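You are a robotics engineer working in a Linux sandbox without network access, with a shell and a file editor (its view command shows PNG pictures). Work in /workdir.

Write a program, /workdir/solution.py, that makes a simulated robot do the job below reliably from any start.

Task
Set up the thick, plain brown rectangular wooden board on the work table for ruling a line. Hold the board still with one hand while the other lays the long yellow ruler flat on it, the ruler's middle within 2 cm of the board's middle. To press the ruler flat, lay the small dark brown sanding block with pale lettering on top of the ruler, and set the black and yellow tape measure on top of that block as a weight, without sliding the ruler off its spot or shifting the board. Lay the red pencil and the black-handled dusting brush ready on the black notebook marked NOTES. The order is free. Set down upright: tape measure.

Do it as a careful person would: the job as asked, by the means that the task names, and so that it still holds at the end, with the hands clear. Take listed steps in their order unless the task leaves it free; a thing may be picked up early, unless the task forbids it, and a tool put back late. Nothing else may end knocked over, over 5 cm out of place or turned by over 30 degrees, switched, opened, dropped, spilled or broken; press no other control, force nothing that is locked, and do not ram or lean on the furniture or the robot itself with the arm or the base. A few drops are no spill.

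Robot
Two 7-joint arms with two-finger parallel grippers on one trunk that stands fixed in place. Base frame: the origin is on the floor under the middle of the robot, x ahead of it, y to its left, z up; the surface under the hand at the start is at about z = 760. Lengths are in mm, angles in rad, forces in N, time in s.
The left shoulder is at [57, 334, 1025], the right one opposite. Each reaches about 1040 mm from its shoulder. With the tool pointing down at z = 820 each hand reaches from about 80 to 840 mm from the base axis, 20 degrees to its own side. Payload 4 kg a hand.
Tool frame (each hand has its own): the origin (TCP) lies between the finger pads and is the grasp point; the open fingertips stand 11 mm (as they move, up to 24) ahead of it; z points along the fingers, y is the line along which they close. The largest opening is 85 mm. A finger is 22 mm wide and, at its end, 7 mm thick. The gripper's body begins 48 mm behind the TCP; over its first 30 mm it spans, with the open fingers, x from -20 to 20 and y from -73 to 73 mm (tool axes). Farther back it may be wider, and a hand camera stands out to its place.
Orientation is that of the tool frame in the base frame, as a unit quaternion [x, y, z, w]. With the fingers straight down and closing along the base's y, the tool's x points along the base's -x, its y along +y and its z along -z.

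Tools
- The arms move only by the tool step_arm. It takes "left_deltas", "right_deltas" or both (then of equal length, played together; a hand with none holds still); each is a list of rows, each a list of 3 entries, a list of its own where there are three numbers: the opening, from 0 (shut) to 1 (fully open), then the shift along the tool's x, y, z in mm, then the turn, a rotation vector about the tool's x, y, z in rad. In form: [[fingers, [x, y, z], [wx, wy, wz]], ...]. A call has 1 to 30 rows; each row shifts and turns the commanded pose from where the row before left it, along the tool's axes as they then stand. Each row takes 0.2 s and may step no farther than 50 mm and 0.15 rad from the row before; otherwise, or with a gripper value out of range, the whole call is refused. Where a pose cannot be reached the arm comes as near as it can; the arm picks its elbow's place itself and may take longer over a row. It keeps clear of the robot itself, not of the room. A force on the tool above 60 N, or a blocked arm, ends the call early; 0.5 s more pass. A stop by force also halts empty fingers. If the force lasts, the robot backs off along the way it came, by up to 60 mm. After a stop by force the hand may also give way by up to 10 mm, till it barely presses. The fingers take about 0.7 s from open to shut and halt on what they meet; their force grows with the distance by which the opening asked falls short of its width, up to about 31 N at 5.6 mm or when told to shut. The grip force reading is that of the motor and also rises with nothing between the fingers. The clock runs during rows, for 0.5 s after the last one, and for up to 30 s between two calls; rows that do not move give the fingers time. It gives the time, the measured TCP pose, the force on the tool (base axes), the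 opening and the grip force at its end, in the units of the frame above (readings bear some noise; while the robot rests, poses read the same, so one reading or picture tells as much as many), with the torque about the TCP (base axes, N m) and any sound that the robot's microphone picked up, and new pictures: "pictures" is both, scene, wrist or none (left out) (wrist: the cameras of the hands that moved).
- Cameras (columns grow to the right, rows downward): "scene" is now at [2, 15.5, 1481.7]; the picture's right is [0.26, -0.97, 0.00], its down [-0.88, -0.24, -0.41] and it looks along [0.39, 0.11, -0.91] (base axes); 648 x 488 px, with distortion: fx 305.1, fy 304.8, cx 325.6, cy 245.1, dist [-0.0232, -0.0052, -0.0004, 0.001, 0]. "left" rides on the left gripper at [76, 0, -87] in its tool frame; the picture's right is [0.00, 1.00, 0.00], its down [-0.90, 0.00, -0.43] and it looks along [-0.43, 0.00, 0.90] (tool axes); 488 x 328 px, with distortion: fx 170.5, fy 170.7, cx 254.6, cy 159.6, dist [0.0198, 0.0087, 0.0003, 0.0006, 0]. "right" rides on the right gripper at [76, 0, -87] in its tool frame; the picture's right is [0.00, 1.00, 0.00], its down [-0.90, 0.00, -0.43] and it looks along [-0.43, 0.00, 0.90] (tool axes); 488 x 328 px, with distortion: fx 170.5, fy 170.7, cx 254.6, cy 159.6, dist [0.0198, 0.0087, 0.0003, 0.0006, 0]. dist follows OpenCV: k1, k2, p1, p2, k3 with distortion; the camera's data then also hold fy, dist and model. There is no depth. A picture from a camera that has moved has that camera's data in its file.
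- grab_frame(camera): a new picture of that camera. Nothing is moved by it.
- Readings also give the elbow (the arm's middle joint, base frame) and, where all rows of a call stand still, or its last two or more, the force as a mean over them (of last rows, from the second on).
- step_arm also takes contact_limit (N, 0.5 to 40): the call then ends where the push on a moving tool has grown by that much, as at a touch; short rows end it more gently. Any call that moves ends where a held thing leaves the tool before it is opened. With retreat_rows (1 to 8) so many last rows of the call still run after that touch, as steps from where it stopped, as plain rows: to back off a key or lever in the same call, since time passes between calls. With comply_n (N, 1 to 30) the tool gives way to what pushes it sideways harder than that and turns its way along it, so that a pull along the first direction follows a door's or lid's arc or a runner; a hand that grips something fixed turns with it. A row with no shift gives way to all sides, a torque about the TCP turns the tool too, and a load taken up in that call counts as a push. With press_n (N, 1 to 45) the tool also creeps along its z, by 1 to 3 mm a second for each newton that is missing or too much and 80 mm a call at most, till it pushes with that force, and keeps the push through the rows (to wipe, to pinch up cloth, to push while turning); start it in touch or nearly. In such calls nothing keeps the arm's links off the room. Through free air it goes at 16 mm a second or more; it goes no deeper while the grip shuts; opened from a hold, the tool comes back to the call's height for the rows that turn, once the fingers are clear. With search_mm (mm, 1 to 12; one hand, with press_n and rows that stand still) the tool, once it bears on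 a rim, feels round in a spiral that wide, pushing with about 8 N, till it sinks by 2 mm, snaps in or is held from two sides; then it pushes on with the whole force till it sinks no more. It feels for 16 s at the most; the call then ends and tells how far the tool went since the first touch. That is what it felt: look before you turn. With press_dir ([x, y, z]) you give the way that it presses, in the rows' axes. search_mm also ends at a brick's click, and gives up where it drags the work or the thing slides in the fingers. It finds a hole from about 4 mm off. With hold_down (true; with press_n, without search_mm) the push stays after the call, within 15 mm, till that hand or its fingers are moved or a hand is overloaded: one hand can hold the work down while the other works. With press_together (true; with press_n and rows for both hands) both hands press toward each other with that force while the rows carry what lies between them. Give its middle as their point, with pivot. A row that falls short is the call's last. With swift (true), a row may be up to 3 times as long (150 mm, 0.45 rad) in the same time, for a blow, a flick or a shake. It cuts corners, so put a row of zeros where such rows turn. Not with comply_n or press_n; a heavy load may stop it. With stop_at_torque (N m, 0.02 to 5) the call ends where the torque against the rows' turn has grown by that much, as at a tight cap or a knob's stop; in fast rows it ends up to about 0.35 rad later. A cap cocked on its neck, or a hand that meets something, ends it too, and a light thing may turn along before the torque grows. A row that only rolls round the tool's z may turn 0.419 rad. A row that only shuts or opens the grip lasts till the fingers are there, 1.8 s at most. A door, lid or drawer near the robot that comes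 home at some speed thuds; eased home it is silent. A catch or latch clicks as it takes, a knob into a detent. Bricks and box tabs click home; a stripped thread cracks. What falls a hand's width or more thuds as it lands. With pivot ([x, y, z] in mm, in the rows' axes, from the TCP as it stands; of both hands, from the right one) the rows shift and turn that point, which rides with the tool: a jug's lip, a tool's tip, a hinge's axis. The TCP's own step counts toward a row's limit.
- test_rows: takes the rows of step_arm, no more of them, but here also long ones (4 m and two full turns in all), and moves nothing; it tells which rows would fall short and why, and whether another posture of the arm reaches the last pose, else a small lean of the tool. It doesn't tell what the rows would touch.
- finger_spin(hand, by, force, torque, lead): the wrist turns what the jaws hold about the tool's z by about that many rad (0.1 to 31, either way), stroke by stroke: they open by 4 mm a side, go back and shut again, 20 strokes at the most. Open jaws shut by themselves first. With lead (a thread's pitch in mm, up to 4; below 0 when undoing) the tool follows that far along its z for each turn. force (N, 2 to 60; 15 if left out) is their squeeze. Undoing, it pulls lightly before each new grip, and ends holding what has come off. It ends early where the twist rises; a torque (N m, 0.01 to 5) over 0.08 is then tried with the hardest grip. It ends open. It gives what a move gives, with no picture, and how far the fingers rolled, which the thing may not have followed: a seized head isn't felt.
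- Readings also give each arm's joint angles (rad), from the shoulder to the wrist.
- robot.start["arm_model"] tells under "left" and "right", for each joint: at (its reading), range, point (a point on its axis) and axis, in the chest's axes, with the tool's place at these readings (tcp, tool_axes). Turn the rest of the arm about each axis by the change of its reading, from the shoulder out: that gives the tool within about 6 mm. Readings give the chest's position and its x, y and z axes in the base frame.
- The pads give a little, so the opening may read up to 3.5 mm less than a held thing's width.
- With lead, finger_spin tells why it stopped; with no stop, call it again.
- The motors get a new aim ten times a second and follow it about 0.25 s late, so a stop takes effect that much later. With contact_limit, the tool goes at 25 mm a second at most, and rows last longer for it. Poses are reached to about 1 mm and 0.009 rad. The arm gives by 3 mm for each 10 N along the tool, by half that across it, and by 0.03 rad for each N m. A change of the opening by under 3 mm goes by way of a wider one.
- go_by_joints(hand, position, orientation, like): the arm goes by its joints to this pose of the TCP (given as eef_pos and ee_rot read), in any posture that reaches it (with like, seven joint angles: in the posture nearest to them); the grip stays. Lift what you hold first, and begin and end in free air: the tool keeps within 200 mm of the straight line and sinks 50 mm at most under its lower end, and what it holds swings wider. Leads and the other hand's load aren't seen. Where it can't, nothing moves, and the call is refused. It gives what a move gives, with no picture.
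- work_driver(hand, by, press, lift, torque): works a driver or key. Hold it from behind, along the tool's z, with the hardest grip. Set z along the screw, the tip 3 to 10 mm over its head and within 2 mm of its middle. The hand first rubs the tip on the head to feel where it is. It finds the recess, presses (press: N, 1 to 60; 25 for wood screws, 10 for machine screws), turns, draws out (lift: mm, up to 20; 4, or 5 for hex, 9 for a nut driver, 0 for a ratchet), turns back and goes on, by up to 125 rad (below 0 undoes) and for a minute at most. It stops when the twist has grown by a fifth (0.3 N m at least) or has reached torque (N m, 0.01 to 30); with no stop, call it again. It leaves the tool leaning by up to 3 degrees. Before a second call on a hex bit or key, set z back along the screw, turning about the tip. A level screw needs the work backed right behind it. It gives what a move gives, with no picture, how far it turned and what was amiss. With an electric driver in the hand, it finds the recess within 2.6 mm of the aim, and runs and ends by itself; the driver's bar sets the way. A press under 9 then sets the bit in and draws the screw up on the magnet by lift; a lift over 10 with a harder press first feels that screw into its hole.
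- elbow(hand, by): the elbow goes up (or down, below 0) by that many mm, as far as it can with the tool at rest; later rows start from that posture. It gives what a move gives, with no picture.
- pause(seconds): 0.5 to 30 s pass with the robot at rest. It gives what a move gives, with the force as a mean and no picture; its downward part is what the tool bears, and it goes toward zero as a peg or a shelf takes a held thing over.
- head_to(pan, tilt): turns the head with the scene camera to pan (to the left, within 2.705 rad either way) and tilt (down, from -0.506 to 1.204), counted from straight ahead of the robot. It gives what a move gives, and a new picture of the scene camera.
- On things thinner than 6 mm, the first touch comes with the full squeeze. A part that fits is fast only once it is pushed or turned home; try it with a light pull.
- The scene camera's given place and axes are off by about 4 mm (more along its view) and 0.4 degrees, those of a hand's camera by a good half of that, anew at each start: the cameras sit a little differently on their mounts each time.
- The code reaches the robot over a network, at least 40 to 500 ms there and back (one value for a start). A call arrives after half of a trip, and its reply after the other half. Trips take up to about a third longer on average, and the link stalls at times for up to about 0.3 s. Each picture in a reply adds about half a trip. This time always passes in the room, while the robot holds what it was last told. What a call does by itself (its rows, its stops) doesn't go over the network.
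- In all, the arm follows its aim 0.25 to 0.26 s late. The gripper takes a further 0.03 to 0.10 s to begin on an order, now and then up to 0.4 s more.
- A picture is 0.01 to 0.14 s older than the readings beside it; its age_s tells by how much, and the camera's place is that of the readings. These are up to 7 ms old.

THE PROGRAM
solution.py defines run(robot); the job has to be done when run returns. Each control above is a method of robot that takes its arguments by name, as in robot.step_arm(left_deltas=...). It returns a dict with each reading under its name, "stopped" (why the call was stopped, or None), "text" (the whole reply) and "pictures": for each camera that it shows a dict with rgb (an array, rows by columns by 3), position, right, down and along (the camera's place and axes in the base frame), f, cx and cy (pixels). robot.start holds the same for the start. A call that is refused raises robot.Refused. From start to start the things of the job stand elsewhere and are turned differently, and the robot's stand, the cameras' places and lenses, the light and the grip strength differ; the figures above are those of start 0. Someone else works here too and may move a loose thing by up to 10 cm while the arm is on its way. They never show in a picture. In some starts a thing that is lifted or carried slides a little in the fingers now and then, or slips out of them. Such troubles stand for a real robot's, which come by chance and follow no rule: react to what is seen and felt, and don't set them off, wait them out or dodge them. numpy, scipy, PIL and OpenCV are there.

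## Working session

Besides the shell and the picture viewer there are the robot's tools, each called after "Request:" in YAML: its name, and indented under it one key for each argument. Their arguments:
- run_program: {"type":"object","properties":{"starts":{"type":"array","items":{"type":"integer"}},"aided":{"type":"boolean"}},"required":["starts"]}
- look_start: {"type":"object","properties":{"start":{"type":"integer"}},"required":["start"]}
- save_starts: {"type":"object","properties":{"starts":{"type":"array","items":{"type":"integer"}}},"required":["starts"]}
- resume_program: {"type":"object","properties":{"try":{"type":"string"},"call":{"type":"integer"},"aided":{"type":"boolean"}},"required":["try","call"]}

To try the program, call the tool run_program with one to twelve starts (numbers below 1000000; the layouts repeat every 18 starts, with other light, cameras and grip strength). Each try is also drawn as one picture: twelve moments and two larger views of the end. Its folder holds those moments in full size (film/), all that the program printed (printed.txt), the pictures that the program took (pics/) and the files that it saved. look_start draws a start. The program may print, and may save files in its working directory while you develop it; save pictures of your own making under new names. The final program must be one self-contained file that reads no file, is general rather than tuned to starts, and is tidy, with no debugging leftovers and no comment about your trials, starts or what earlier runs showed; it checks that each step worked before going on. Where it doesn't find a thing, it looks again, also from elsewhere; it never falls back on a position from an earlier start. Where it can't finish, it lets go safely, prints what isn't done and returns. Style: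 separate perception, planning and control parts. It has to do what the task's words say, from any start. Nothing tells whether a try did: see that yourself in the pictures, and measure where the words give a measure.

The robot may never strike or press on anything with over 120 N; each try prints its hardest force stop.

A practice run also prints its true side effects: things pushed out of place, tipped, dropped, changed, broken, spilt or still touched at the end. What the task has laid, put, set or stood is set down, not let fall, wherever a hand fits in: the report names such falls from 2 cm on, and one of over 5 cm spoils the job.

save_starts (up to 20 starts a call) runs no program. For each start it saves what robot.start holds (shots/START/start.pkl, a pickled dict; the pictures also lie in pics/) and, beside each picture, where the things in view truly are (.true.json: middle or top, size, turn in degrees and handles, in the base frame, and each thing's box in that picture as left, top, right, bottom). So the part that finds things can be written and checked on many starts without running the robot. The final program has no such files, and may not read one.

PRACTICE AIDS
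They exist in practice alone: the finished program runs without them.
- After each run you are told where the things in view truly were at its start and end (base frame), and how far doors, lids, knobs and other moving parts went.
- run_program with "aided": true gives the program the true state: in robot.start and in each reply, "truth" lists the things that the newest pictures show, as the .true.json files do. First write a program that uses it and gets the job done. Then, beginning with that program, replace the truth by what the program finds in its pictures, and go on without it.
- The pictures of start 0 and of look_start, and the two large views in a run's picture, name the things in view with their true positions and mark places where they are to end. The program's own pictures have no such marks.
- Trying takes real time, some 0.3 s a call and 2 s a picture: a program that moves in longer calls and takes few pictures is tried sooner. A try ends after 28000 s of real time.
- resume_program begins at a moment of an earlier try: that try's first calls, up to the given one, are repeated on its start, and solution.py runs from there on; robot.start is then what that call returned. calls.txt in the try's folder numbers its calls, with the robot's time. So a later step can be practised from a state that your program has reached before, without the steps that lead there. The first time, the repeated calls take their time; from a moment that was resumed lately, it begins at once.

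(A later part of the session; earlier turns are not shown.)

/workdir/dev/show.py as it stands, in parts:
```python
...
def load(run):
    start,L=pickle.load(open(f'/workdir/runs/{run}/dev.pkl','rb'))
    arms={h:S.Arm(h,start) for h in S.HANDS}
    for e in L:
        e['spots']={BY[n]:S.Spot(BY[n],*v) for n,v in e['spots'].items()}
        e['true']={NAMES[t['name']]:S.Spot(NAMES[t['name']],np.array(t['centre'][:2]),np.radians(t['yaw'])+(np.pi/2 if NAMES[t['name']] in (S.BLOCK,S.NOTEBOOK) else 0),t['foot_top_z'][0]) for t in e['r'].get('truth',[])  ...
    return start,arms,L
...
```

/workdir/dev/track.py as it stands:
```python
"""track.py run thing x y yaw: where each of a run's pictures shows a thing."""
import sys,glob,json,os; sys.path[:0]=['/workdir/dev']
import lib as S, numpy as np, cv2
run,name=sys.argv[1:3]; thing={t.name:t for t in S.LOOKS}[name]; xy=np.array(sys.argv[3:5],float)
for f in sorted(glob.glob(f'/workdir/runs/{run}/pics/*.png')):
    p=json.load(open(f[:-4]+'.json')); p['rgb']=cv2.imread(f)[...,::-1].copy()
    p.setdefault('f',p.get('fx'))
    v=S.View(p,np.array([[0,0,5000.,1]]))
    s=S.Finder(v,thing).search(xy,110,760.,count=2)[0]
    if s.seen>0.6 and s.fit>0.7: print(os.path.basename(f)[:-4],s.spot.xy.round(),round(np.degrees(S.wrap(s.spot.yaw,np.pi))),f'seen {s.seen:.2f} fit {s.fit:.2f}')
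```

View /tmp/m4.png

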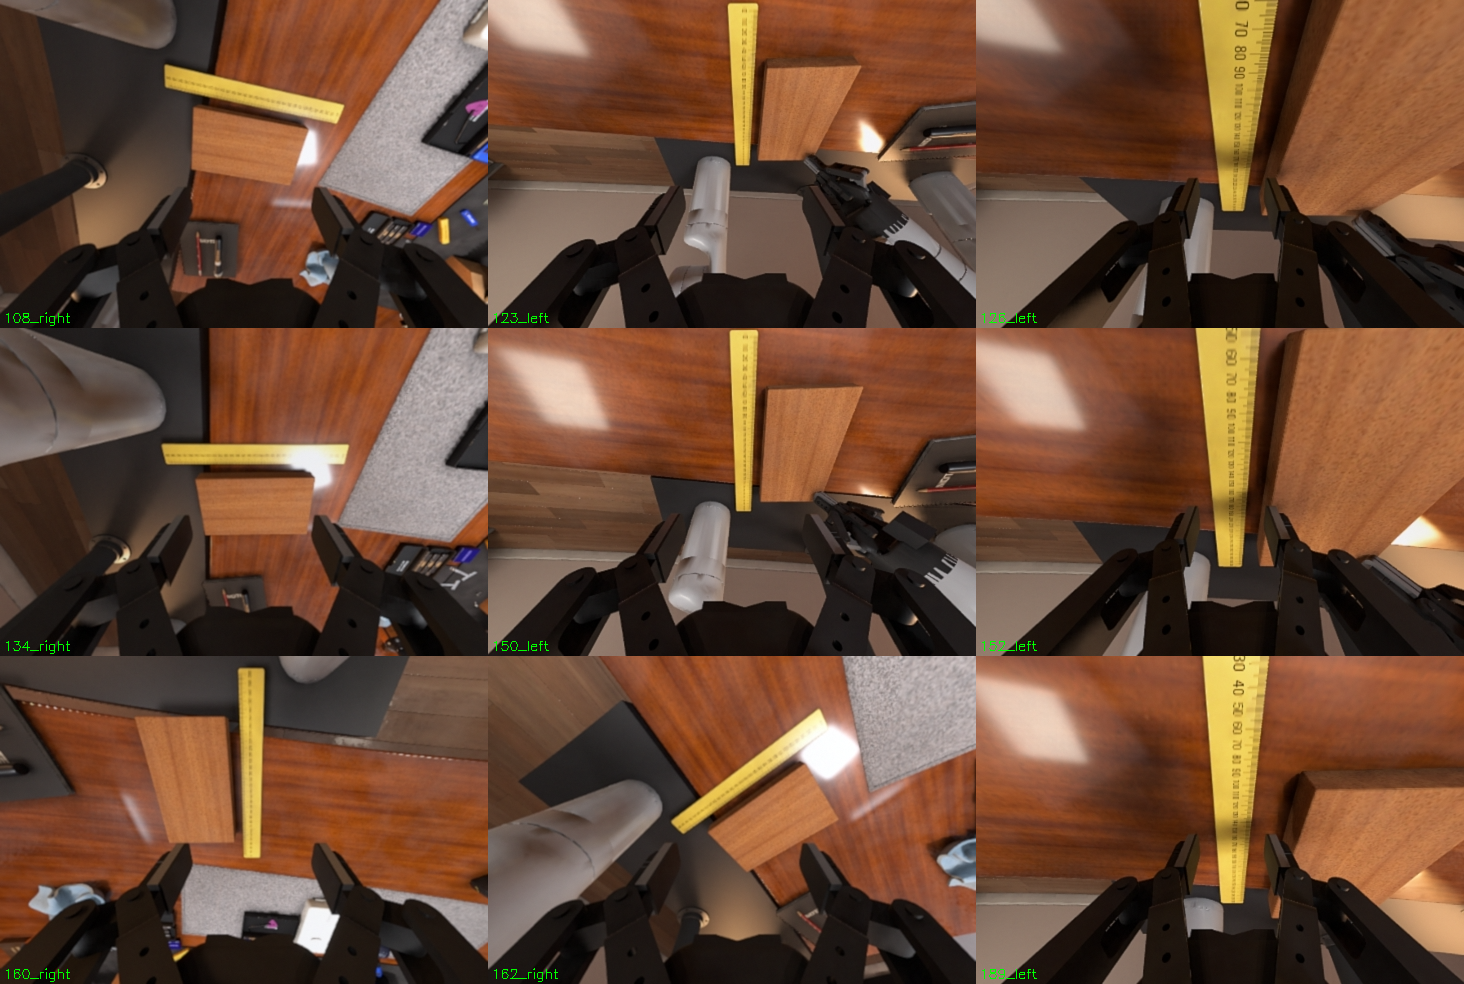

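Request:
run_program:
  starts: [1057,1058,1059,1060,1061,1062,1063,1064,1065,1066,1067,1068]

```text
start 1057: the program ran to its end; ended at 267 s after 128 calls; force stops 0; side effects: none; picture: runs/055_start1057/film.png
truly, at the start (base frame, mm): ruler middle [438.0, 380.0, 761.0], turned -90.0 degrees; mahogany blank middle [414.0, 67.0, 775.0], turned 153.0 degrees; sanding block middle [885.0, -330.0, 766.0], turned -86.0 degrees; tape measure middle [310.0, 242.0, 793.0], turned -59.0 degrees; pencil middle [350.0, -141.0, 764.0], turned 90.0 degrees; notebook middle [473.0, -196.0, 766.0], turned -180.0 degrees; dusting brush middle [747.0, 107.0, 771.0], turned -15.0 degrees; long hex key middle [735.0, 283.0, 766.0], turned -67.0 degrees; wrench case lid middle [720.0, 307.0, 765.0], turned to 180.0 degrees (shut 0.0, open 180.0); guitar pick middle [719.0, 313.0, 764.0], turned -85.0 degrees; oil spray button middle [760.0, -200.0, 877.0], slid to -0.0 (shut 0.0, open 5.0); long hex bit middle [775.0, 280.0, 783.0], turned -90.0 degrees; long hex bit middle [783.0, 280.0, 783.0], turned -90.0 degrees; long hex bit middle [791.0, 280.0, 783.0], turned -90.0 degrees; sanitiser lid middle [704.0, 424.0, 781.0], turned to -0.0 degrees (shut 0.0, open 100.0); microfibre cloth middle [691.0, -144.0, 778.0], its own corners [[621.0, -85.0, 793.0], [637.0, -217.0, 763.0], [778.0, -159.0, 777.0], [742.0, -93.0, 786.0]], 43% lying open
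truly, at the end (base frame, mm): ruler middle [420.0, 63.0, 791.0], turned -27.0 degrees; mahogany blank middle [414.0, 67.0, 775.0], turned 153.0 degrees; sanding block middle [414.0, 65.0, 799.0], turned -117.0 degrees; tape measure middle [411.0, 69.0, 839.0], turned -28.0 degrees; pencil middle [448.0, -198.0, 777.0], turned 89.0 degrees; notebook middle [473.0, -196.0, 766.0], turned -180.0 degrees; dusting brush middle [497.0, -202.0, 784.0], turned -90.0 degrees
truly, parts that move: wrench case lid turns from 0 (shut) to 180 (open) degrees: 180 at the start, 180 to 180 on the way, 180 at the end; oil spray button slides from 0 (shut) to 5 (open) mm: -0 at the start, -0 to -0 on the way, -0 at the end; sanitiser lid turns from 0 (shut) to 100 (open) degrees: -0 at the start, -0 to -0 on the way, -0 at the end; winder chuck turns from 0 (shut) to 360 (open) degrees: -0 at the start, -0 to -0 on the way, -0 at the end; file case lid turns from 0 (shut) to 180 (open) degrees: 180 at the start, 180 to 180 on the way, 180 at the end; winder trigger slides from 0 (shut) to 4 (open) mm: -0 at the start, -0 to -0 on the way, -0 at the end; sanitiser start button slides from 0 (shut) to 1 (open) mm: -0 at the start, -0 to -0 on the way, -0 at the end; fourth tuning peg turns from 0 (shut) to 360 (open) degrees: 0 at the start, 0 to 0 on the way, 0 at the end
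Setback: the sanding block does not seem to lie in its place.
Done.

start 1058: the program ran to its end; ended at 351 s after 153 calls; force stops 0; side effects: none; picture: runs/055_start1058/film.png
truly, at the start (base frame, mm): ruler middle [430.0, 577.0, 761.0], turned -90.0 degrees; mahogany blank middle [380.0, 80.0, 775.0], turned -90.0 degrees; sanding block middle [835.0, -330.0, 766.0], turned -86.0 degrees; tape measure middle [416.0, 261.0, 793.0], turned -180.0 degrees; pencil middle [267.0, 153.0, 764.0], turned -99.0 degrees; notebook middle [365.0, -170.0, 766.0], turned 39.0 degrees; dusting brush middle [697.0, 107.0, 771.0], turned -15.0 degrees; oil spray button middle [710.0, -200.0, 877.0], slid to -0.0 (shut 0.0, open 5.0); microfibre cloth middle [641.0, -144.0, 778.0], its own corners [[571.0, -85.0, 793.0], [587.0, -217.0, 763.0], [728.0, -159.0, 777.0], [692.0, -93.0, 786.0]], 43% lying open; wrench case lid middle [670.0, 307.0, 765.0], turned to 180.0 degrees (shut 0.0, open 180.0); long hex key middle [685.0, 283.0, 766.0], turned -67.0 degrees; guitar pick middle [669.0, 313.0, 764.0], turned -85.0 degrees; long hex bit middle [725.0, 280.0, 783.0], turned -90.0 degrees; fretboard oil bottle middle [710.0, -200.0, 813.0], turned 175.0 degrees; long hex bit middle [733.0, 280.0, 783.0], turned -90.0 degrees; long hex bit middle [741.0, 280.0, 783.0], turned -90.0 degrees
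truly, at the end (base frame, mm): ruler middle [380.0, 83.0, 791.0], turned -89.0 degrees; mahogany blank middle [380.0, 80.0, 775.0], turned -90.0 degrees; sanding block middle [379.0, 87.0, 799.0], turned 1.0 degrees; tape measure middle [378.0, 89.0, 839.0], turned 92.0 degrees; pencil middle [391.0, -144.0, 777.0], turned -50.0 degrees; notebook middle [365.0, -170.0, 766.0], turned 39.0 degrees; dusting brush middle [350.0, -187.0, 784.0], turned -50.0 degrees
truly, parts that move: oil spray button slides from 0 (shut) to 5 (open) mm: -0 at the start, -0 to -0 on the way, -0 at the end; wrench case lid turns from 0 (shut) to 180 (open) degrees: 180 at the start, 180 to 180 on the way, 180 at the end; winder chuck turns from 0 (shut) to 360 (open) degrees: -0 at the start, -0 to -0 on the way, -0 at the end; file case lid turns from 0 (shut) to 180 (open) degrees: 180 at the start, 180 to 180 on the way, 180 at the end; sanitiser lid turns from 0 (shut) to 100 (open) degrees: -0 at the start, -0 to -0 on the way, -0 at the end; sanitiser start button slides from 0 (shut) to 1 (open) mm: -0 at the start, -0 to -0 on the way, -0 at the end; winder trigger slides from 0 (shut) to 4 (open) mm: -0 at the start, -0 to -0 on the way, -0 at the end; sixth tuning peg turns from 0 (shut) to 360 (open) degrees: 0 at the start, 0 to 0 on the way, 0 at the end
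Setback: the ruler slipped out of the fingers.
Done.

start 1059: the program ran to its end; ended at 252 s after 111 calls; force stops 0; side effects: none; picture: runs/055_start1059/film.png
truly, at the start (base frame, mm): ruler middle [316.0, 375.0, 761.0], turned -90.0 degrees; mahogany blank middle [377.0, 90.0, 775.0], turned 149.0 degrees; sanding block middle [885.0, -330.0, 766.0], turned -86.0 degrees; tape measure middle [428.0, 314.0, 793.0], turned -171.0 degrees; pencil middle [420.0, -60.0, 764.0], turned 0.0 degrees; notebook middle [451.0, -203.0, 766.0], turned -105.0 degrees; dusting brush middle [747.0, 107.0, 771.0], turned -15.0 degrees; oil spray button middle [760.0, -200.0, 877.0], slid to -0.0 (shut 0.0, open 5.0); microfibre cloth middle [691.0, -144.0, 778.0], its own corners [[621.0, -85.0, 793.0], [637.0, -217.0, 763.0], [778.0, -159.0, 777.0], [742.0, -93.0, 786.0]], 43% lying open; fretboard oil bottle middle [760.0, -200.0, 813.0], turned 175.0 degrees; file case lid middle [721.0, -12.0, 763.0], turned to 180.0 degrees (shut 0.0, open 180.0); parts box lid middle [810.0, -188.0, 783.0], turned -84.0 degrees; nut file middle [764.0, -17.0, 766.0], turned -89.0 degrees; file case middle [779.0, -12.0, 766.0], turned -90.0 degrees; nut file middle [779.0, -15.0, 766.0], turned -90.0 degrees; gauge wallet middle [829.0, -72.0, 761.0], turned -90.0 degrees
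truly, at the end (base frame, mm): ruler middle [381.0, 88.0, 791.0], turned -31.0 degrees; mahogany blank middle [377.0, 90.0, 775.0], turned 149.0 degrees; sanding block middle [376.0, 90.0, 799.0], turned -121.0 degrees; tape measure middle [378.0, 90.0, 839.0], turned 149.0 degrees; pencil middle [440.0, -229.0, 777.0], turned -15.0 degrees; notebook middle [451.0, -203.0, 766.0], turned -105.0 degrees; dusting brush middle [464.0, -182.0, 784.0], turned -15.0 degrees
truly, parts that move: oil spray button slides from 0 (shut) to 5 (open) mm: -0 at the start, -0 to -0 on the way, -0 at the end; file case lid turns from 0 (shut) to 180 (open) degrees: 180 at the start, 180 to 180 on the way, 180 at the end; wrench case lid turns from 0 (shut) to 180 (open) degrees: 180 at the start, 180 to 180 on the way, 180 at the end; sanitiser lid turns from 0 (shut) to 100 (open) degrees: -0 at the start, -0 to -0 on the way, -0 at the end; sixth tuning peg turns from 0 (shut) to 360 (open) degrees: 0 at the start, 0 to 0 on the way, 0 at the end; fifth tuning peg turns from 0 (shut) to 360 (open) degrees: 0 at the start, 0 to 0 on the way, 0 at the end; fourth tuning peg turns from 0 (shut) to 360 (open) degrees: 0 at the start, 0 to 0 on the way, 0 at the end; third tuning peg turns from 0 (shut) to 360 (open) degrees: 0 at the start, 0 to 0 on the way, 0 at the end
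Done.

start 1060: the program ran to its end; ended at 411 s after 166 calls; force stops 0; side effects: none; picture: runs/055_start1060/film.png
truly, at the start (base frame, mm): ruler middle [278.0, 337.0, 761.0], turned -90.0 degrees; mahogany blank middle [380.0, 130.0, 775.0], turned -90.0 degrees; sanding block middle [835.0, -280.0, 766.0], turned -86.0 degrees; tape measure middle [373.0, 286.0, 793.0], turned -83.0 degrees; pencil middle [360.0, -3.0, 764.0], turned -177.0 degrees; notebook middle [442.0, -152.0, 766.0], turned 82.0 degrees; dusting brush middle [697.0, 157.0, 771.0], turned -15.0 degrees; long hex key middle [685.0, 333.0, 766.0], turned -67.0 degrees; wrench case lid middle [670.0, 357.0, 765.0], turned to 180.0 degrees (shut 0.0, open 180.0); guitar pick middle [669.0, 364.0, 764.0], turned -85.0 degrees; long hex bit middle [725.0, 330.0, 783.0], turned -90.0 degrees; oil spray button middle [711.0, -150.0, 877.0], slid to -0.0 (shut 0.0, open 5.0); long hex bit middle [733.0, 330.0, 783.0], turned -90.0 degrees; file case lid middle [671.0, 38.0, 763.0], turned to 180.0 degrees (shut 0.0, open 180.0); long hex bit middle [741.0, 330.0, 783.0], turned -90.0 degrees; nut file middle [714.0, 33.0, 766.0], turned -89.0 degrees
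truly, at the end (base frame, mm): ruler middle [378.0, 133.0, 791.0], turned -90.0 degrees; mahogany blank middle [380.0, 130.0, 775.0], turned -90.0 degrees; sanding block middle [378.0, 135.0, 799.0], turned 0.0 degrees; tape measure middle [376.0, 132.0, 839.0], turned -90.0 degrees; pencil middle [443.0, -170.0, 777.0], turned 172.0 degrees; notebook middle [442.0, -152.0, 766.0], turned 82.0 degrees; dusting brush middle [453.0, -130.0, 784.0], turned -6.0 degrees
truly, parts that move: wrench case lid turns from 0 (shut) to 180 (open) degrees: 180 at the start, 180 to 180 on the way, 180 at the end; oil spray button slides from 0 (shut) to 5 (open) mm: -0 at the start, -0 to -0 on the way, -0 at the end; file case lid turns from 0 (shut) to 180 (open) degrees: 180 at the start, 180 to 180 on the way, 180 at the end; sanitiser lid turns from 0 (shut) to 100 (open) degrees: -0 at the start, -0 to -0 on the way, -0 at the end; winder chuck turns from 0 (shut) to 360 (open) degrees: -0 at the start, -0 to -0 on the way, -0 at the end; sanitiser start button slides from 0 (shut) to 1 (open) mm: -0 at the start, -0 to -0 on the way, -0 at the end; winder trigger slides from 0 (shut) to 4 (open) mm: -0 at the start, -0 to -0 on the way, -0 at the end; sixth tuning peg turns from 0 (shut) to 360 (open) degrees: 0 at the start, 0 to 0 on the way, 0 at the end
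Setback: the ruler has moved.
Setback: the ruler has moved.
Done.

start 1061: the program ran to its end; ended at 298 s after 126 calls; force stops 0; side effects: none; picture: runs/055_start1061/film.png
truly, at the start (base frame, mm): ruler middle [259.0, 567.0, 761.0], turned -90.0 degrees; mahogany blank middle [258.0, 194.0, 775.0], turned 77.0 degrees; sanding block middle [785.0, -330.0, 766.0], turned -86.0 degrees; tape measure middle [347.0, 408.0, 793.0], turned -54.0 degrees; pencil middle [245.0, 39.0, 764.0], turned -170.0 degrees; notebook middle [274.0, -187.0, 766.0], turned -80.0 degrees; dusting brush middle [647.0, 107.0, 771.0], turned -15.0 degrees; oil spray button middle [660.0, -200.0, 877.0], slid to -0.0 (shut 0.0, open 5.0); microfibre cloth middle [591.0, -144.0, 778.0], its own corners [[521.0, -85.0, 793.0], [537.0, -217.0, 763.0], [678.0, -159.0, 777.0], [642.0, -93.0, 786.0]], 43% lying open; fretboard oil bottle middle [660.0, -200.0, 813.0], turned 175.0 degrees; parts box lid middle [710.0, -188.0, 783.0], turned -84.0 degrees; wrench case lid middle [620.0, 307.0, 765.0], turned to 180.0 degrees (shut 0.0, open 180.0); small parts box middle [710.0, -188.0, 770.0], turned -84.0 degrees; guitar pick middle [619.0, 313.0, 764.0], turned -85.0 degrees; file case lid middle [621.0, -12.0, 763.0], turned to 180.0 degrees (shut 0.0, open 180.0); long hex key middle [635.0, 283.0, 766.0], turned -67.0 degrees
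truly, at the end (base frame, mm): ruler middle [257.0, 195.0, 791.0], turned -103.0 degrees; mahogany blank middle [258.0, 194.0, 775.0], turned 77.0 degrees; sanding block middle [259.0, 195.0, 799.0], turned -12.0 degrees; tape measure middle [263.0, 198.0, 839.0], turned -102.0 degrees; pencil middle [282.0, -160.0, 777.0], turned -169.0 degrees; notebook middle [274.0, -187.0, 766.0], turned -80.0 degrees; dusting brush middle [283.0, -217.0, 784.0], turned 11.0 degrees; bench tuner middle [510.0, 925.0, 777.0], turned -82.0 degrees
truly, parts that move: oil spray button slides from 0 (shut) to 5 (open) mm: -0 at the start, -0 to -0 on the way, -0 at the end; wrench case lid turns from 0 (shut) to 180 (open) degrees: 180 at the start, 180 to 180 on the way, 180 at the end; file case lid turns from 0 (shut) to 180 (open) degrees: 180 at the start, 180 to 180 on the way, 180 at the end; sanitiser lid turns from 0 (shut) to 100 (open) degrees: -0 at the start, -0 to -0 on the way, -0 at the end; winder chuck turns from 0 (shut) to 360 (open) degrees: -0 at the start, -0 to -0 on the way, -0 at the end; sanitiser start button slides from 0 (shut) to 1 (open) mm: -0 at the start, -0 to -0 on the way, -0 at the end; winder trigger slides from 0 (shut) to 4 (open) mm: -0 at the start, -0 to -0 on the way, -0 at the end; capo lever turns from 0 (shut) to 30 (open) degrees: -0 at the start, -0 to -0 on the way, -0 at the end
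Done.

start 1062: the program ran to its end; ended at 282 s after 124 calls; force stops 0; side effects: none; picture: runs/055_start1062/film.png
truly, at the start (base frame, mm): ruler middle [226.0, 494.0, 761.0], turned -90.0 degrees; mahogany blank middle [309.0, 138.0, 775.0], turned -85.0 degrees; sanding block middle [785.0, -280.0, 766.0], turned -86.0 degrees; tape measure middle [368.0, 338.0, 793.0], turned -111.0 degrees; pencil middle [403.0, -4.0, 764.0], turned -169.0 degrees; notebook middle [362.0, -157.0, 766.0], turned 61.0 degrees; dusting brush middle [647.0, 157.0, 771.0], turned -15.0 degrees; oil spray button middle [660.0, -150.0, 877.0], slid to -0.0 (shut 0.0, open 5.0); microfibre cloth middle [591.0, -94.0, 778.0], its own corners [[521.0, -35.0, 793.0], [537.0, -167.0, 763.0], [678.0, -109.0, 777.0], [642.0, -43.0, 786.0]], 43% lying open; fretboard oil bottle middle [660.0, -150.0, 813.0], turned 175.0 degrees; parts box lid middle [710.0, -138.0, 783.0], turned -84.0 degrees; file case lid middle [621.0, 38.0, 763.0], turned to 180.0 degrees (shut 0.0, open 180.0); small parts box middle [710.0, -138.0, 770.0], turned -84.0 degrees; long hex key middle [635.0, 333.0, 766.0], turned -67.0 degrees; wrench case lid middle [620.0, 357.0, 765.0], turned to 180.0 degrees (shut 0.0, open 180.0); file case middle [679.0, 38.0, 766.0], turned -90.0 degrees
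truly, at the end (base frame, mm): ruler middle [308.0, 138.0, 791.0], turned -86.0 degrees; mahogany blank middle [309.0, 138.0, 775.0], turned -85.0 degrees; sanding block middle [308.0, 137.0, 799.0], turned 5.0 degrees; tape measure middle [306.0, 137.0, 839.0], turned 94.0 degrees; pencil middle [385.0, -136.0, 777.0], turned 151.0 degrees; notebook middle [362.0, -157.0, 766.0], turned 61.0 degrees; dusting brush middle [358.0, -181.0, 784.0], turned -28.0 degrees; winder chuck middle [604.0, 546.0, 785.0], turned to -0.0 degrees (shut 0.0, open 360.0); grey table runner middle [587.0, 520.0, 761.0], turned -93.0 degrees
truly, parts that move: oil spray button slides from 0 (shut) to 5 (open) mm: -0 at the start, -0 to -0 on the way, -0 at the end; file case lid turns from 0 (shut) to 180 (open) degrees: 180 at the start, 180 to 180 on the way, 180 at the end; wrench case lid turns from 0 (shut) to 180 (open) degrees: 180 at the start, 180 to 180 on the way, 180 at the end; winder chuck turns from 0 (shut) to 360 (open) degrees: -0 at the start, -0 to -0 on the way, -0 at the end; sanitiser lid turns from 0 (shut) to 100 (open) degrees: -0 at the start, -0 to -0 on the way, -0 at the end; sanitiser start button slides from 0 (shut) to 1 (open) mm: -0 at the start, -0 to -0 on the way, -0 at the end; winder trigger slides from 0 (shut) to 4 (open) mm: -0 at the start, -0 to -0 on the way, -0 at the end; sixth tuning peg turns from 0 (shut) to 360 (open) degrees: 0 at the start, 0 to 0 on the way, 0 at the end
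Done.

start 1063: the program ran to its end; ended at 264 s after 134 calls; force stops 0; side effects: none; picture: runs/055_start1063/film.png
truly, at the start (base frame, mm): ruler middle [418.0, 381.0, 761.0], turned -90.0 degrees; mahogany blank middle [469.0, 110.0, 775.0], turned 96.0 degrees; sanding block middle [885.0, -430.0, 766.0], turned -86.0 degrees; tape measure middle [338.0, 209.0, 793.0], turned -166.0 degrees; pencil middle [384.0, -145.0, 764.0], turned 2.0 degrees; notebook middle [434.0, -281.0, 766.0], turned -107.0 degrees; dusting brush middle [747.0, 7.0, 771.0], turned -15.0 degrees; oil spray button middle [760.0, -300.0, 877.0], slid to -0.0 (shut 0.0, open 5.0); wrench case lid middle [720.0, 207.0, 765.0], turned to 180.0 degrees (shut 0.0, open 180.0); microfibre cloth middle [691.0, -244.0, 778.0], its own corners [[621.0, -185.0, 793.0], [637.0, -317.0, 763.0], [778.0, -259.0, 777.0], [742.0, -193.0, 786.0]], 43% lying open; guitar pick middle [719.0, 213.0, 764.0], turned -85.0 degrees; long hex key middle [735.0, 183.0, 766.0], turned -67.0 degrees; sanitiser lid middle [704.0, 324.0, 781.0], turned to -0.0 degrees (shut 0.0, open 100.0); sanitiser box middle [707.0, 324.0, 765.0], turned -90.0 degrees; long hex bit middle [775.0, 180.0, 783.0], turned -90.0 degrees; sanitiser start button middle [732.0, 326.0, 787.0], slid to -0.0 (shut 0.0, open 1.0)
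truly, at the end (base frame, mm): ruler middle [469.0, 110.0, 791.0], turned -99.0 degrees; mahogany blank middle [469.0, 110.0, 775.0], turned 96.0 degrees; sanding block middle [469.0, 111.0, 799.0], turned -10.0 degrees; tape measure middle [468.0, 108.0, 839.0], turned -99.0 degrees; pencil middle [415.0, -303.0, 777.0], turned -16.0 degrees; notebook middle [434.0, -281.0, 766.0], turned -107.0 degrees; dusting brush middle [448.0, -259.0, 784.0], turned -17.0 degrees
truly, parts that move: oil spray button slides from 0 (shut) to 5 (open) mm: -0 at the start, -0 to -0 on the way, -0 at the end; wrench case lid turns from 0 (shut) to 180 (open) degrees: 180 at the start, 180 to 180 on the way, 180 at the end; sanitiser lid turns from 0 (shut) to 100 (open) degrees: -0 at the start, -0 to -0 on the way, -0 at the end; sanitiser start button slides from 0 (shut) to 1 (open) mm: -0 at the start, -0 to -0 on the way, -0 at the end; file case lid turns from 0 (shut) to 180 (open) degrees: 180 at the start, 180 to 180 on the way, 180 at the end; winder chuck turns from 0 (shut) to 360 (open) degrees: -0 at the start, -0 to -0 on the way, -0 at the end; sixth tuning peg turns from 0 (shut) to 360 (open) degrees: 0 at the start, 0 to 0 on the way, 0 at the end; fifth tuning peg turns from 0 (shut) to 360 (open) degrees: 0 at the start, 0 to 0 on the way, 0 at the end
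Setback: the sanding block has moved.
Setback: the sanding block slipped out of the fingers.
Done.

start 1064: the program ran to its end; ended at 288 s after 126 calls; force stops 0; side effects: none; picture: runs/055_start1064/film.png
truly, at the start (base frame, mm): ruler middle [306.0, 521.0, 761.0], turned -90.0 degrees; mahogany blank middle [330.0, 80.0, 775.0], turned -90.0 degrees; sanding block middle [785.0, -330.0, 766.0], turned -86.0 degrees; tape measure middle [340.0, 241.0, 793.0], turned -81.0 degrees; pencil middle [201.0, 149.0, 764.0], turned 92.0 degrees; notebook middle [344.0, -209.0, 766.0], turned -55.0 degrees; dusting brush middle [647.0, 107.0, 771.0], turned -15.0 degrees; oil spray button middle [660.0, -200.0, 877.0], slid to -0.0 (shut 0.0, open 5.0); long hex key middle [635.0, 283.0, 766.0], turned -67.0 degrees; wrench case lid middle [620.0, 307.0, 765.0], turned to 180.0 degrees (shut 0.0, open 180.0); microfibre cloth middle [591.0, -144.0, 778.0], its own corners [[521.0, -85.0, 793.0], [537.0, -217.0, 763.0], [678.0, -159.0, 777.0], [642.0, -93.0, 786.0]], 43% lying open; long hex bit middle [675.0, 280.0, 783.0], turned -90.0 degrees; guitar pick middle [619.0, 313.0, 764.0], turned -85.0 degrees; long hex bit middle [683.0, 280.0, 783.0], turned -90.0 degrees; long hex bit middle [691.0, 280.0, 783.0], turned -90.0 degrees; fretboard oil bottle middle [660.0, -200.0, 813.0], turned 175.0 degrees
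truly, at the end (base frame, mm): ruler middle [326.0, 78.0, 791.0], turned -90.0 degrees; mahogany blank middle [330.0, 80.0, 775.0], turned -90.0 degrees; sanding block middle [326.0, 79.0, 799.0], turned 0.0 degrees; tape measure middle [323.0, 83.0, 839.0], turned 90.0 degrees; pencil middle [320.0, -187.0, 777.0], turned 35.0 degrees; notebook middle [344.0, -209.0, 766.0], turned -55.0 degrees; dusting brush middle [364.0, -227.0, 784.0], turned 34.0 degrees; bench tuner middle [510.0, 925.0, 777.0], turned -82.0 degrees
truly, parts that move: oil spray button slides from 0 (shut) to 5 (open) mm: -0 at the start, -0 to -0 on the way, -0 at the end; wrench case lid turns from 0 (shut) to 180 (open) degrees: 180 at the start, 180 to 180 on the way, 180 at the end; sanitiser lid turns from 0 (shut) to 100 (open) degrees: -0 at the start, -0 to -0 on the way, -0 at the end; winder chuck turns from 0 (shut) to 360 (open) degrees: -0 at the start, -0 to -0 on the way, -0 at the end; sanitiser start button slides from 0 (shut) to 1 (open) mm: -0 at the start, -0 to -0 on the way, -0 at the end; file case lid turns from 0 (shut) to 180 (open) degrees: 180 at the start, 180 to 180 on the way, 180 at the end; winder trigger slides from 0 (shut) to 4 (open) mm: -0 at the start, -0 to -0 on the way, -0 at the end; sixth tuning peg turns from 0 (shut) to 360 (open) degrees: 0 at the start, 0 to 0 on the way, 0 at the end
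Done.

start 1065: the program ran to its end; ended at 301 s after 141 calls; force stops 0; side effects: none; picture: runs/055_start1065/film.png
truly, at the start (base frame, mm): ruler middle [276.0, 382.0, 761.0], turned -90.0 degrees; mahogany blank middle [283.0, 84.0, 775.0], turned 1.0 degrees; sanding block middle [785.0, -330.0, 766.0], turned -86.0 degrees; tape measure middle [212.0, 235.0, 793.0], turned 170.0 degrees; pencil middle [275.0, -40.0, 764.0], turned 174.0 degrees; notebook middle [330.0, -205.0, 766.0], turned -77.0 degrees; dusting brush middle [647.0, 107.0, 771.0], turned -15.0 degrees; oil spray button middle [660.0, -200.0, 877.0], slid to -0.0 (shut 0.0, open 5.0); microfibre cloth middle [591.0, -144.0, 778.0], its own corners [[521.0, -85.0, 793.0], [537.0, -217.0, 763.0], [678.0, -159.0, 777.0], [642.0, -93.0, 786.0]], 43% lying open; long hex key middle [635.0, 283.0, 766.0], turned -67.0 degrees; wrench case lid middle [620.0, 307.0, 765.0], turned to 180.0 degrees (shut 0.0, open 180.0); fretboard oil bottle middle [660.0, -200.0, 813.0], turned 175.0 degrees; guitar pick middle [619.0, 313.0, 764.0], turned -85.0 degrees; long hex bit middle [675.0, 280.0, 783.0], turned -90.0 degrees; long hex bit middle [683.0, 280.0, 783.0], turned -90.0 degrees; long hex bit middle [691.0, 280.0, 783.0], turned -90.0 degrees
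truly, at the end (base frame, mm): ruler middle [285.0, 87.0, 791.0], turned -178.0 degrees; mahogany blank middle [283.0, 84.0, 775.0], turned 1.0 degrees; sanding block middle [286.0, 87.0, 799.0], turned -88.0 degrees; tape measure middle [285.0, 88.0, 839.0], turned -178.0 degrees; pencil middle [337.0, -227.0, 777.0], turned -166.0 degrees; notebook middle [330.0, -205.0, 766.0], turned -77.0 degrees; dusting brush middle [330.0, -179.0, 784.0], turned 13.0 degrees; bench tuner middle [510.0, 925.0, 777.0], turned -82.0 degrees
truly, parts that move: oil spray button slides from 0 (shut) to 5 (open) mm: -0 at the start, -0 to -0 on the way, -0 at the end; wrench case lid turns from 0 (shut) to 180 (open) degrees: 180 at the start, 180 to 180 on the way, 180 at the end; winder chuck turns from 0 (shut) to 360 (open) degrees: -0 at the start, -0 to -0 on the way, -0 at the end; sanitiser lid turns from 0 (shut) to 100 (open) degrees: -0 at the start, -0 to -0 on the way, -0 at the end; file case lid turns from 0 (shut) to 180 (open) degrees: 180 at the start, 180 to 180 on the way, 180 at the end; winder trigger slides from 0 (shut) to 4 (open) mm: -0 at the start, -0 to -0 on the way, -0 at the end; sanitiser start button slides from 0 (shut) to 1 (open) mm: -0 at the start, -0 to -0 on the way, -0 at the end; sixth tuning peg turns from 0 (shut) to 360 (open) degrees: 0 at the start, 0 to 0 on the way, 0 at the end
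Done.

start 1066: the program ran to its end; ended at 316 s after 153 calls; force stops 0; side effects: none; picture: runs/055_start1066/film.png
truly, at the start (base frame, mm): ruler middle [289.0, 564.0, 761.0], turned -90.0 degrees; mahogany blank middle [269.0, 179.0, 775.0], turned 7.0 degrees; sanding block middle [785.0, -280.0, 766.0], turned -86.0 degrees; tape measure middle [395.0, 425.0, 793.0], turned -5.0 degrees; pencil middle [381.0, -37.0, 764.0], turned 94.0 degrees; notebook middle [258.0, -150.0, 766.0], turned 13.0 degrees; dusting brush middle [647.0, 157.0, 771.0], turned -15.0 degrees; oil spray button middle [660.0, -150.0, 877.0], slid to -0.0 (shut 0.0, open 5.0); microfibre cloth middle [591.0, -94.0, 778.0], its own corners [[521.0, -35.0, 793.0], [537.0, -167.0, 763.0], [678.0, -109.0, 777.0], [642.0, -43.0, 786.0]], 43% lying open; fretboard oil bottle middle [660.0, -150.0, 813.0], turned 175.0 degrees; wrench case lid middle [620.0, 357.0, 765.0], turned to 180.0 degrees (shut 0.0, open 180.0); long hex key middle [635.0, 333.0, 766.0], turned -67.0 degrees; guitar pick middle [619.0, 363.0, 764.0], turned -85.0 degrees; long hex bit middle [675.0, 330.0, 783.0], turned -90.0 degrees; long hex bit middle [683.0, 330.0, 783.0], turned -90.0 degrees; sanitiser lid middle [604.0, 474.0, 781.0], turned to -0.0 degrees (shut 0.0, open 100.0)
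truly, at the end (base frame, mm): ruler middle [270.0, 177.0, 791.0], turned -172.0 degrees; mahogany blank middle [269.0, 179.0, 775.0], turned 7.0 degrees; sanding block middle [260.0, 176.0, 799.0], turned -82.0 degrees; tape measure middle [257.0, 177.0, 839.0], turned 7.0 degrees; pencil middle [234.0, -160.0, 777.0], turned 103.0 degrees; notebook middle [258.0, -150.0, 766.0], turned 13.0 degrees; dusting brush middle [289.0, -151.0, 784.0], turned -77.0 degrees; winder chuck middle [604.0, 546.0, 785.0], turned to -0.0 degrees (shut 0.0, open 360.0); grey table runner middle [587.0, 520.0, 761.0], turned -93.0 degrees
truly, parts that move: oil spray button slides from 0 (shut) to 5 (open) mm: -0 at the start, -0 to -0 on the way, -0 at the end; wrench case lid turns from 0 (shut) to 180 (open) degrees: 180 at the start, 180 to 180 on the way, 180 at the end; sanitiser lid turns from 0 (shut) to 100 (open) degrees: -0 at the start, -0 to -0 on the way, -0 at the end; winder chuck turns from 0 (shut) to 360 (open) degrees: -0 at the start, -0 to -0 on the way, -0 at the end; file case lid turns from 0 (shut) to 180 (open) degrees: 180 at the start, 180 to 180 on the way, 180 at the end; winder trigger slides from 0 (shut) to 4 (open) mm: -0 at the start, -0 to -0 on the way, -0 at the end; tuner power button slides from 0 (shut) to 2 (open) mm: -0 at the start, -0 to -0 on the way, -0 at the end; sanitiser start button slides from 0 (shut) to 1 (open) mm: -0 at the start, -0 to -0 on the way, -0 at the end
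Setback: the ruler slipped out of the fingers.
Done.

start 1067: the program ran to its end; ended at 308 s after 126 calls; force stops 0; side effects: none; picture: runs/055_start1067/film.png
truly, at the start (base frame, mm): ruler middle [246.0, 437.0, 761.0], turned -90.0 degrees; mahogany blank middle [336.0, 160.0, 775.0], turned -172.0 degrees; sanding block middle [835.0, -280.0, 766.0], turned -86.0 degrees; tape measure middle [450.0, 424.0, 793.0], turned -36.0 degrees; pencil middle [326.0, -71.0, 764.0], turned 78.0 degrees; notebook middle [454.0, -151.0, 766.0], turned -9.0 degrees; dusting brush middle [697.0, 157.0, 771.0], turned -15.0 degrees; oil spray button middle [710.0, -150.0, 877.0], slid to -0.0 (shut 0.0, open 5.0); microfibre cloth middle [641.0, -94.0, 778.0], its own corners [[571.0, -35.0, 793.0], [587.0, -167.0, 763.0], [728.0, -109.0, 777.0], [692.0, -43.0, 786.0]], 43% lying open; fretboard oil bottle middle [710.0, -150.0, 813.0], turned 175.0 degrees; long hex key middle [685.0, 333.0, 766.0], turned -67.0 degrees; wrench case lid middle [670.0, 357.0, 765.0], turned to 180.0 degrees (shut 0.0, open 180.0); guitar pick middle [669.0, 363.0, 764.0], turned -85.0 degrees; long hex bit middle [725.0, 330.0, 783.0], turned -90.0 degrees; long hex bit middle [733.0, 330.0, 783.0], turned -90.0 degrees; long hex bit middle [741.0, 330.0, 783.0], turned -90.0 degrees
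truly, at the end (base frame, mm): ruler middle [338.0, 160.0, 791.0], turned -172.0 degrees; mahogany blank middle [336.0, 160.0, 775.0], turned -172.0 degrees; sanding block middle [335.0, 162.0, 799.0], turned -82.0 degrees; tape measure middle [337.0, 164.0, 839.0], turned 10.0 degrees; pencil middle [430.0, -139.0, 777.0], turned 81.0 degrees; notebook middle [454.0, -151.0, 766.0], turned -9.0 degrees; dusting brush middle [483.0, -158.0, 784.0], turned -99.0 degrees
truly, parts that move: oil spray button slides from 0 (shut) to 5 (open) mm: -0 at the start, -0 to -0 on the way, -0 at the end; wrench case lid turns from 0 (shut) to 180 (open) degrees: 180 at the start, 180 to 180 on the way, 180 at the end; sanitiser lid turns from 0 (shut) to 100 (open) degrees: -0 at the start, -0 to -0 on the way, -0 at the end; winder chuck turns from 0 (shut) to 360 (open) degrees: -0 at the start, -0 to -0 on the way, -0 at the end; file case lid turns from 0 (shut) to 180 (open) degrees: 180 at the start, 180 to 180 on the way, 180 at the end; winder trigger slides from 0 (shut) to 4 (open) mm: -0 at the start, -0 to -0 on the way, -0 at the end; sanitiser start button slides from 0 (shut) to 1 (open) mm: -0 at the start, -0 to -0 on the way, -0 at the end; tuner power button slides from 0 (shut) to 2 (open) mm: -0 at the start, -0 to -0 on the way, -0 at the end
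Done.

start 1068: the program ran to its end; ended at 308 s after 141 calls; force stops 0; side effects: none; picture: runs/055_start1068/film.png
truly, at the start (base frame, mm): ruler middle [351.0, 556.0, 761.0], turned -90.0 degrees; mahogany blank middle [312.0, 95.0, 775.0], turned 12.0 degrees; sanding block middle [785.0, -280.0, 766.0], turned -86.0 degrees; tape measure middle [331.0, 243.0, 793.0], turned -41.0 degrees; pencil middle [401.0, -13.0, 764.0], turned -179.0 degrees; notebook middle [340.0, -158.0, 766.0], turned -101.0 degrees; dusting brush middle [647.0, 157.0, 771.0], turned -15.0 degrees; oil spray button middle [660.0, -150.0, 877.0], slid to -0.0 (shut 0.0, open 5.0); long hex key middle [635.0, 333.0, 766.0], turned -67.0 degrees; wrench case lid middle [620.0, 357.0, 765.0], turned to 180.0 degrees (shut 0.0, open 180.0); guitar pick middle [619.0, 363.0, 764.0], turned -85.0 degrees; long hex bit middle [675.0, 330.0, 783.0], turned -90.0 degrees; long hex bit middle [683.0, 330.0, 783.0], turned -90.0 degrees; microfibre cloth middle [591.0, -94.0, 778.0], its own corners [[521.0, -35.0, 793.0], [537.0, -167.0, 763.0], [678.0, -109.0, 777.0], [642.0, -43.0, 786.0]], 43% lying open; long hex bit middle [691.0, 330.0, 783.0], turned -90.0 degrees; fretboard oil bottle middle [660.0, -150.0, 813.0], turned 175.0 degrees
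truly, at the end (base frame, mm): ruler middle [326.0, 65.0, 791.0], turned -171.0 degrees; mahogany blank middle [330.0, 65.0, 775.0], turned 10.0 degrees; sanding block middle [317.0, 64.0, 799.0], turned -81.0 degrees; tape measure middle [317.0, 66.0, 839.0], turned 9.0 degrees; pencil middle [349.0, -133.0, 777.0], turned 170.0 degrees; notebook middle [340.0, -158.0, 766.0], turned -101.0 degrees; dusting brush middle [340.0, -187.0, 784.0], turned -11.0 degrees; winder chuck middle [604.0, 546.0, 785.0], turned to -0.0 degrees (shut 0.0, open 360.0)
truly, parts that move: oil spray button slides from 0 (shut) to 5 (open) mm: -0 at the start, -0 to -0 on the way, -0 at the end; wrench case lid turns from 0 (shut) to 180 (open) degrees: 180 at the start, 180 to 180 on the way, 180 at the end; sanitiser lid turns from 0 (shut) to 100 (open) degrees: -0 at the start, -0 to -0 on the way, -0 at the end; winder chuck turns from 0 (shut) to 360 (open) degrees: -0 at the start, -0 to -0 on the way, -0 at the end; sanitiser start button slides from 0 (shut) to 1 (open) mm: -0 at the start, -0 to -0 on the way, -0 at the end; file case lid turns from 0 (shut) to 180 (open) degrees: 180 at the start, 180 to 180 on the way, 180 at the end; winder trigger slides from 0 (shut) to 4 (open) mm: -0 at the start, -0 to -0 on the way, -0 at the end; capo lever turns from 0 (shut) to 30 (open) degrees: -0 at the start, -0 to -0 on the way, -0 at the end
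Setback: the fingers met the pencil.
Setback: the board has moved.
Done.
```

```bash
cd /workdir && python3 dev/track.py 055_start1068 board 320 80 2>&1 | head -12; sed -n 5,22p runs/055_start1068/calls.txt | tr '\n' ';'; echo; ls runs/055_start1068/pics | grep png | tr '\n' ' '; echo; python3 dev/track.py 055_start1060 ruler 278 337 2>&1 | head -24; ls runs/055_start1060/pics | grep png | tr '\n' ' '
python3 - <<'E'
import cv2, numpy as np, json, glob
r='runs/055_start1068/'
out=[]
fs=[f[:-4] for f in sorted(glob.glob(r+'pics/*.png')) if 'scene' not in f and '000_' not in f][:3]
for f in fs:
    p=json.load(open(f+'.json')); im=cv2.imread(f+'.png')
    R=np.array([p['right'],p['down'],p['along']]); c=np.array(p['position']); fx=p.get('f',p.get('fx'))
    for (x,y,a),col in (((312,95,12),(0,255,0)),((330,65,10),(255,255,0))):
        a=np.radians(a); u=np.array([np.cos(a),np.sin(a)]); v=np.array([-u[1],u[0]])
        cs=[np.r_[np.array([x,y])+i*100*u+j*60*v,790] for i,j in((1,1),(1,-1),(-1,-1),(-1,1),(1,1))]
        for A,B in zip(cs,cs[1:]):
            for t in np.linspace(0,1,40):
                q=R@(A+(B-A)*t-c)
                if q[2]>5:
                    n=q[:2]/q[2]; r2=n@n; n=n*(1+p['dist'][0]*r2+p['dist'][1]*r2*r2)
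                    cv2.circle(im,(int(fx*n[0]+p['cx']),int(fx*n[1]+p['cy'])),1,col,-1)
    cv2.putText(im,f.split('/')[-1],(4,320),0,0.6,(0,255,0),1)
    out.append(im)
cv2.imwrite('/tmp/m5.png',np.hstack(out))
E
```

```text
000_right [311.  93.] 13 seen 0.65 fit 1.05
000_scene [315.  96.] 11 seen 1.00 fit 0.95
007_scene [314.  96.] 12 seen 1.00 fit 0.94
008_scene [314.  96.] 11 seen 1.00 fit 0.95
012_right [316.  96.] 11 seen 1.00 fit 0.84
021_right [333.  65.] 11 seen 1.00 fit 0.90
026_left [332.  64.] 11 seen 1.00 fit 0.90
045_left [332.  64.] 10 seen 1.00 fit 0.85
068_left [332.  64.] 11 seen 0.98 fit 0.89
072_left [330.  67.] 9 seen 0.69 fit 1.03
092_right [328.  69.] 11 seen 1.00 fit 0.97
098_right [333.  65.] 11 seen 1.00 fit 0.99
5 16.1 s head_to;6 16.3 s grab_frame;7 28.2 s test_rows;8 32.1 s step_arm;9 32.2 s grab_frame;10 34.7 s step_arm;11 34.8 s grab_frame;12 37.7 s step_arm;13 38.9 s step_arm;14 39.0 s test_rows;15 40.2 s step_arm;16 40.3 s grab_frame;17 45.9 s step_arm;18 46.0 s test_rows;19 50.7 s step_arm;20 50.8 s grab_frame;21 54.0 s step_arm;22 54.1 s grab_frame;
000_left.png 000_right.png 000_scene.png 007_scene.png 008_scene.png 012_right.png 015_right.png 021_right.png 026_left.png 029_left.png 037_left.png 045_left.png 049_left.png 051_left.png 061_left.png 068_left.png 072_left.png 074_left.png 086_left.png 092_right.png 098_right.png 106_left.png 108_left.png 110_left.png 126_left.png 132_right.png 134_right.png 143_right.png 150_right.png 154_left.png 156_left.png 162_left.png 169_left.png 171_scene.png 172_scene.png 
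000_scene [278. 350.] 90 seen 1.00 fit 0.95
007_scene [278. 350.] -90 seen 1.00 fit 0.94
008_scene [278. 350.] -90 seen 1.00 fit 0.94
012_right [276. 339.] -90 seen 0.64 fit 1.04
038_left [256. 349.] 88 seen 1.00 fit 0.76
057_left [270. 343.] -90 seen 0.66 fit 1.05
061_left [276. 330.] 90 seen 0.72 fit 1.03
064_left [275. 329.] 90 seen 0.66 fit 1.00
091_left [279. 332.] 89 seen 1.00 fit 0.82
093_left [280. 316.] 90 seen 0.70 fit 1.01
100_right [277. 339.] 90 seen 1.00 fit 1.00
106_right [275. 339.] -90 seen 0.72 fit 1.03
116_left [279. 332.] 89 seen 1.00 fit 0.81
118_left [280. 314.] 90 seen 0.77 fit 0.96
125_right [275. 337.] -90 seen 1.00 fit 1.00
131_right [280. 339.] -90 seen 1.00 fit 0.99
138_left [274. 340.] 90 seen 0.72 fit 0.97
140_left [277. 338.] 90 seen 1.00 fit 0.86
142_left [276. 335.] 90 seen 0.72 fit 1.00
000_left.png 000_right.png 000_scene.png 007_scene.png 008_scene.png 012_right.png 015_right.png 024_right.png 032_right.png 038_left.png 040_left.png 050_left.png 057_left.png 061_left.png 064_left.png 075_left.png 081_right.png 089_left.png 091_left.png 093_left.png 100_right.png 106_right.png 113_left.png 116_left.png 118_left.png 125_right.png 131_right.png 138_left.png 140_left.png 142_left.png 156_left.png 161_right.png 163_right.png 173_right.png 179_right.png 184_left.png 186_left.png 191_left.png 197_left.png 200_scene.png 201_scene.png 
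```

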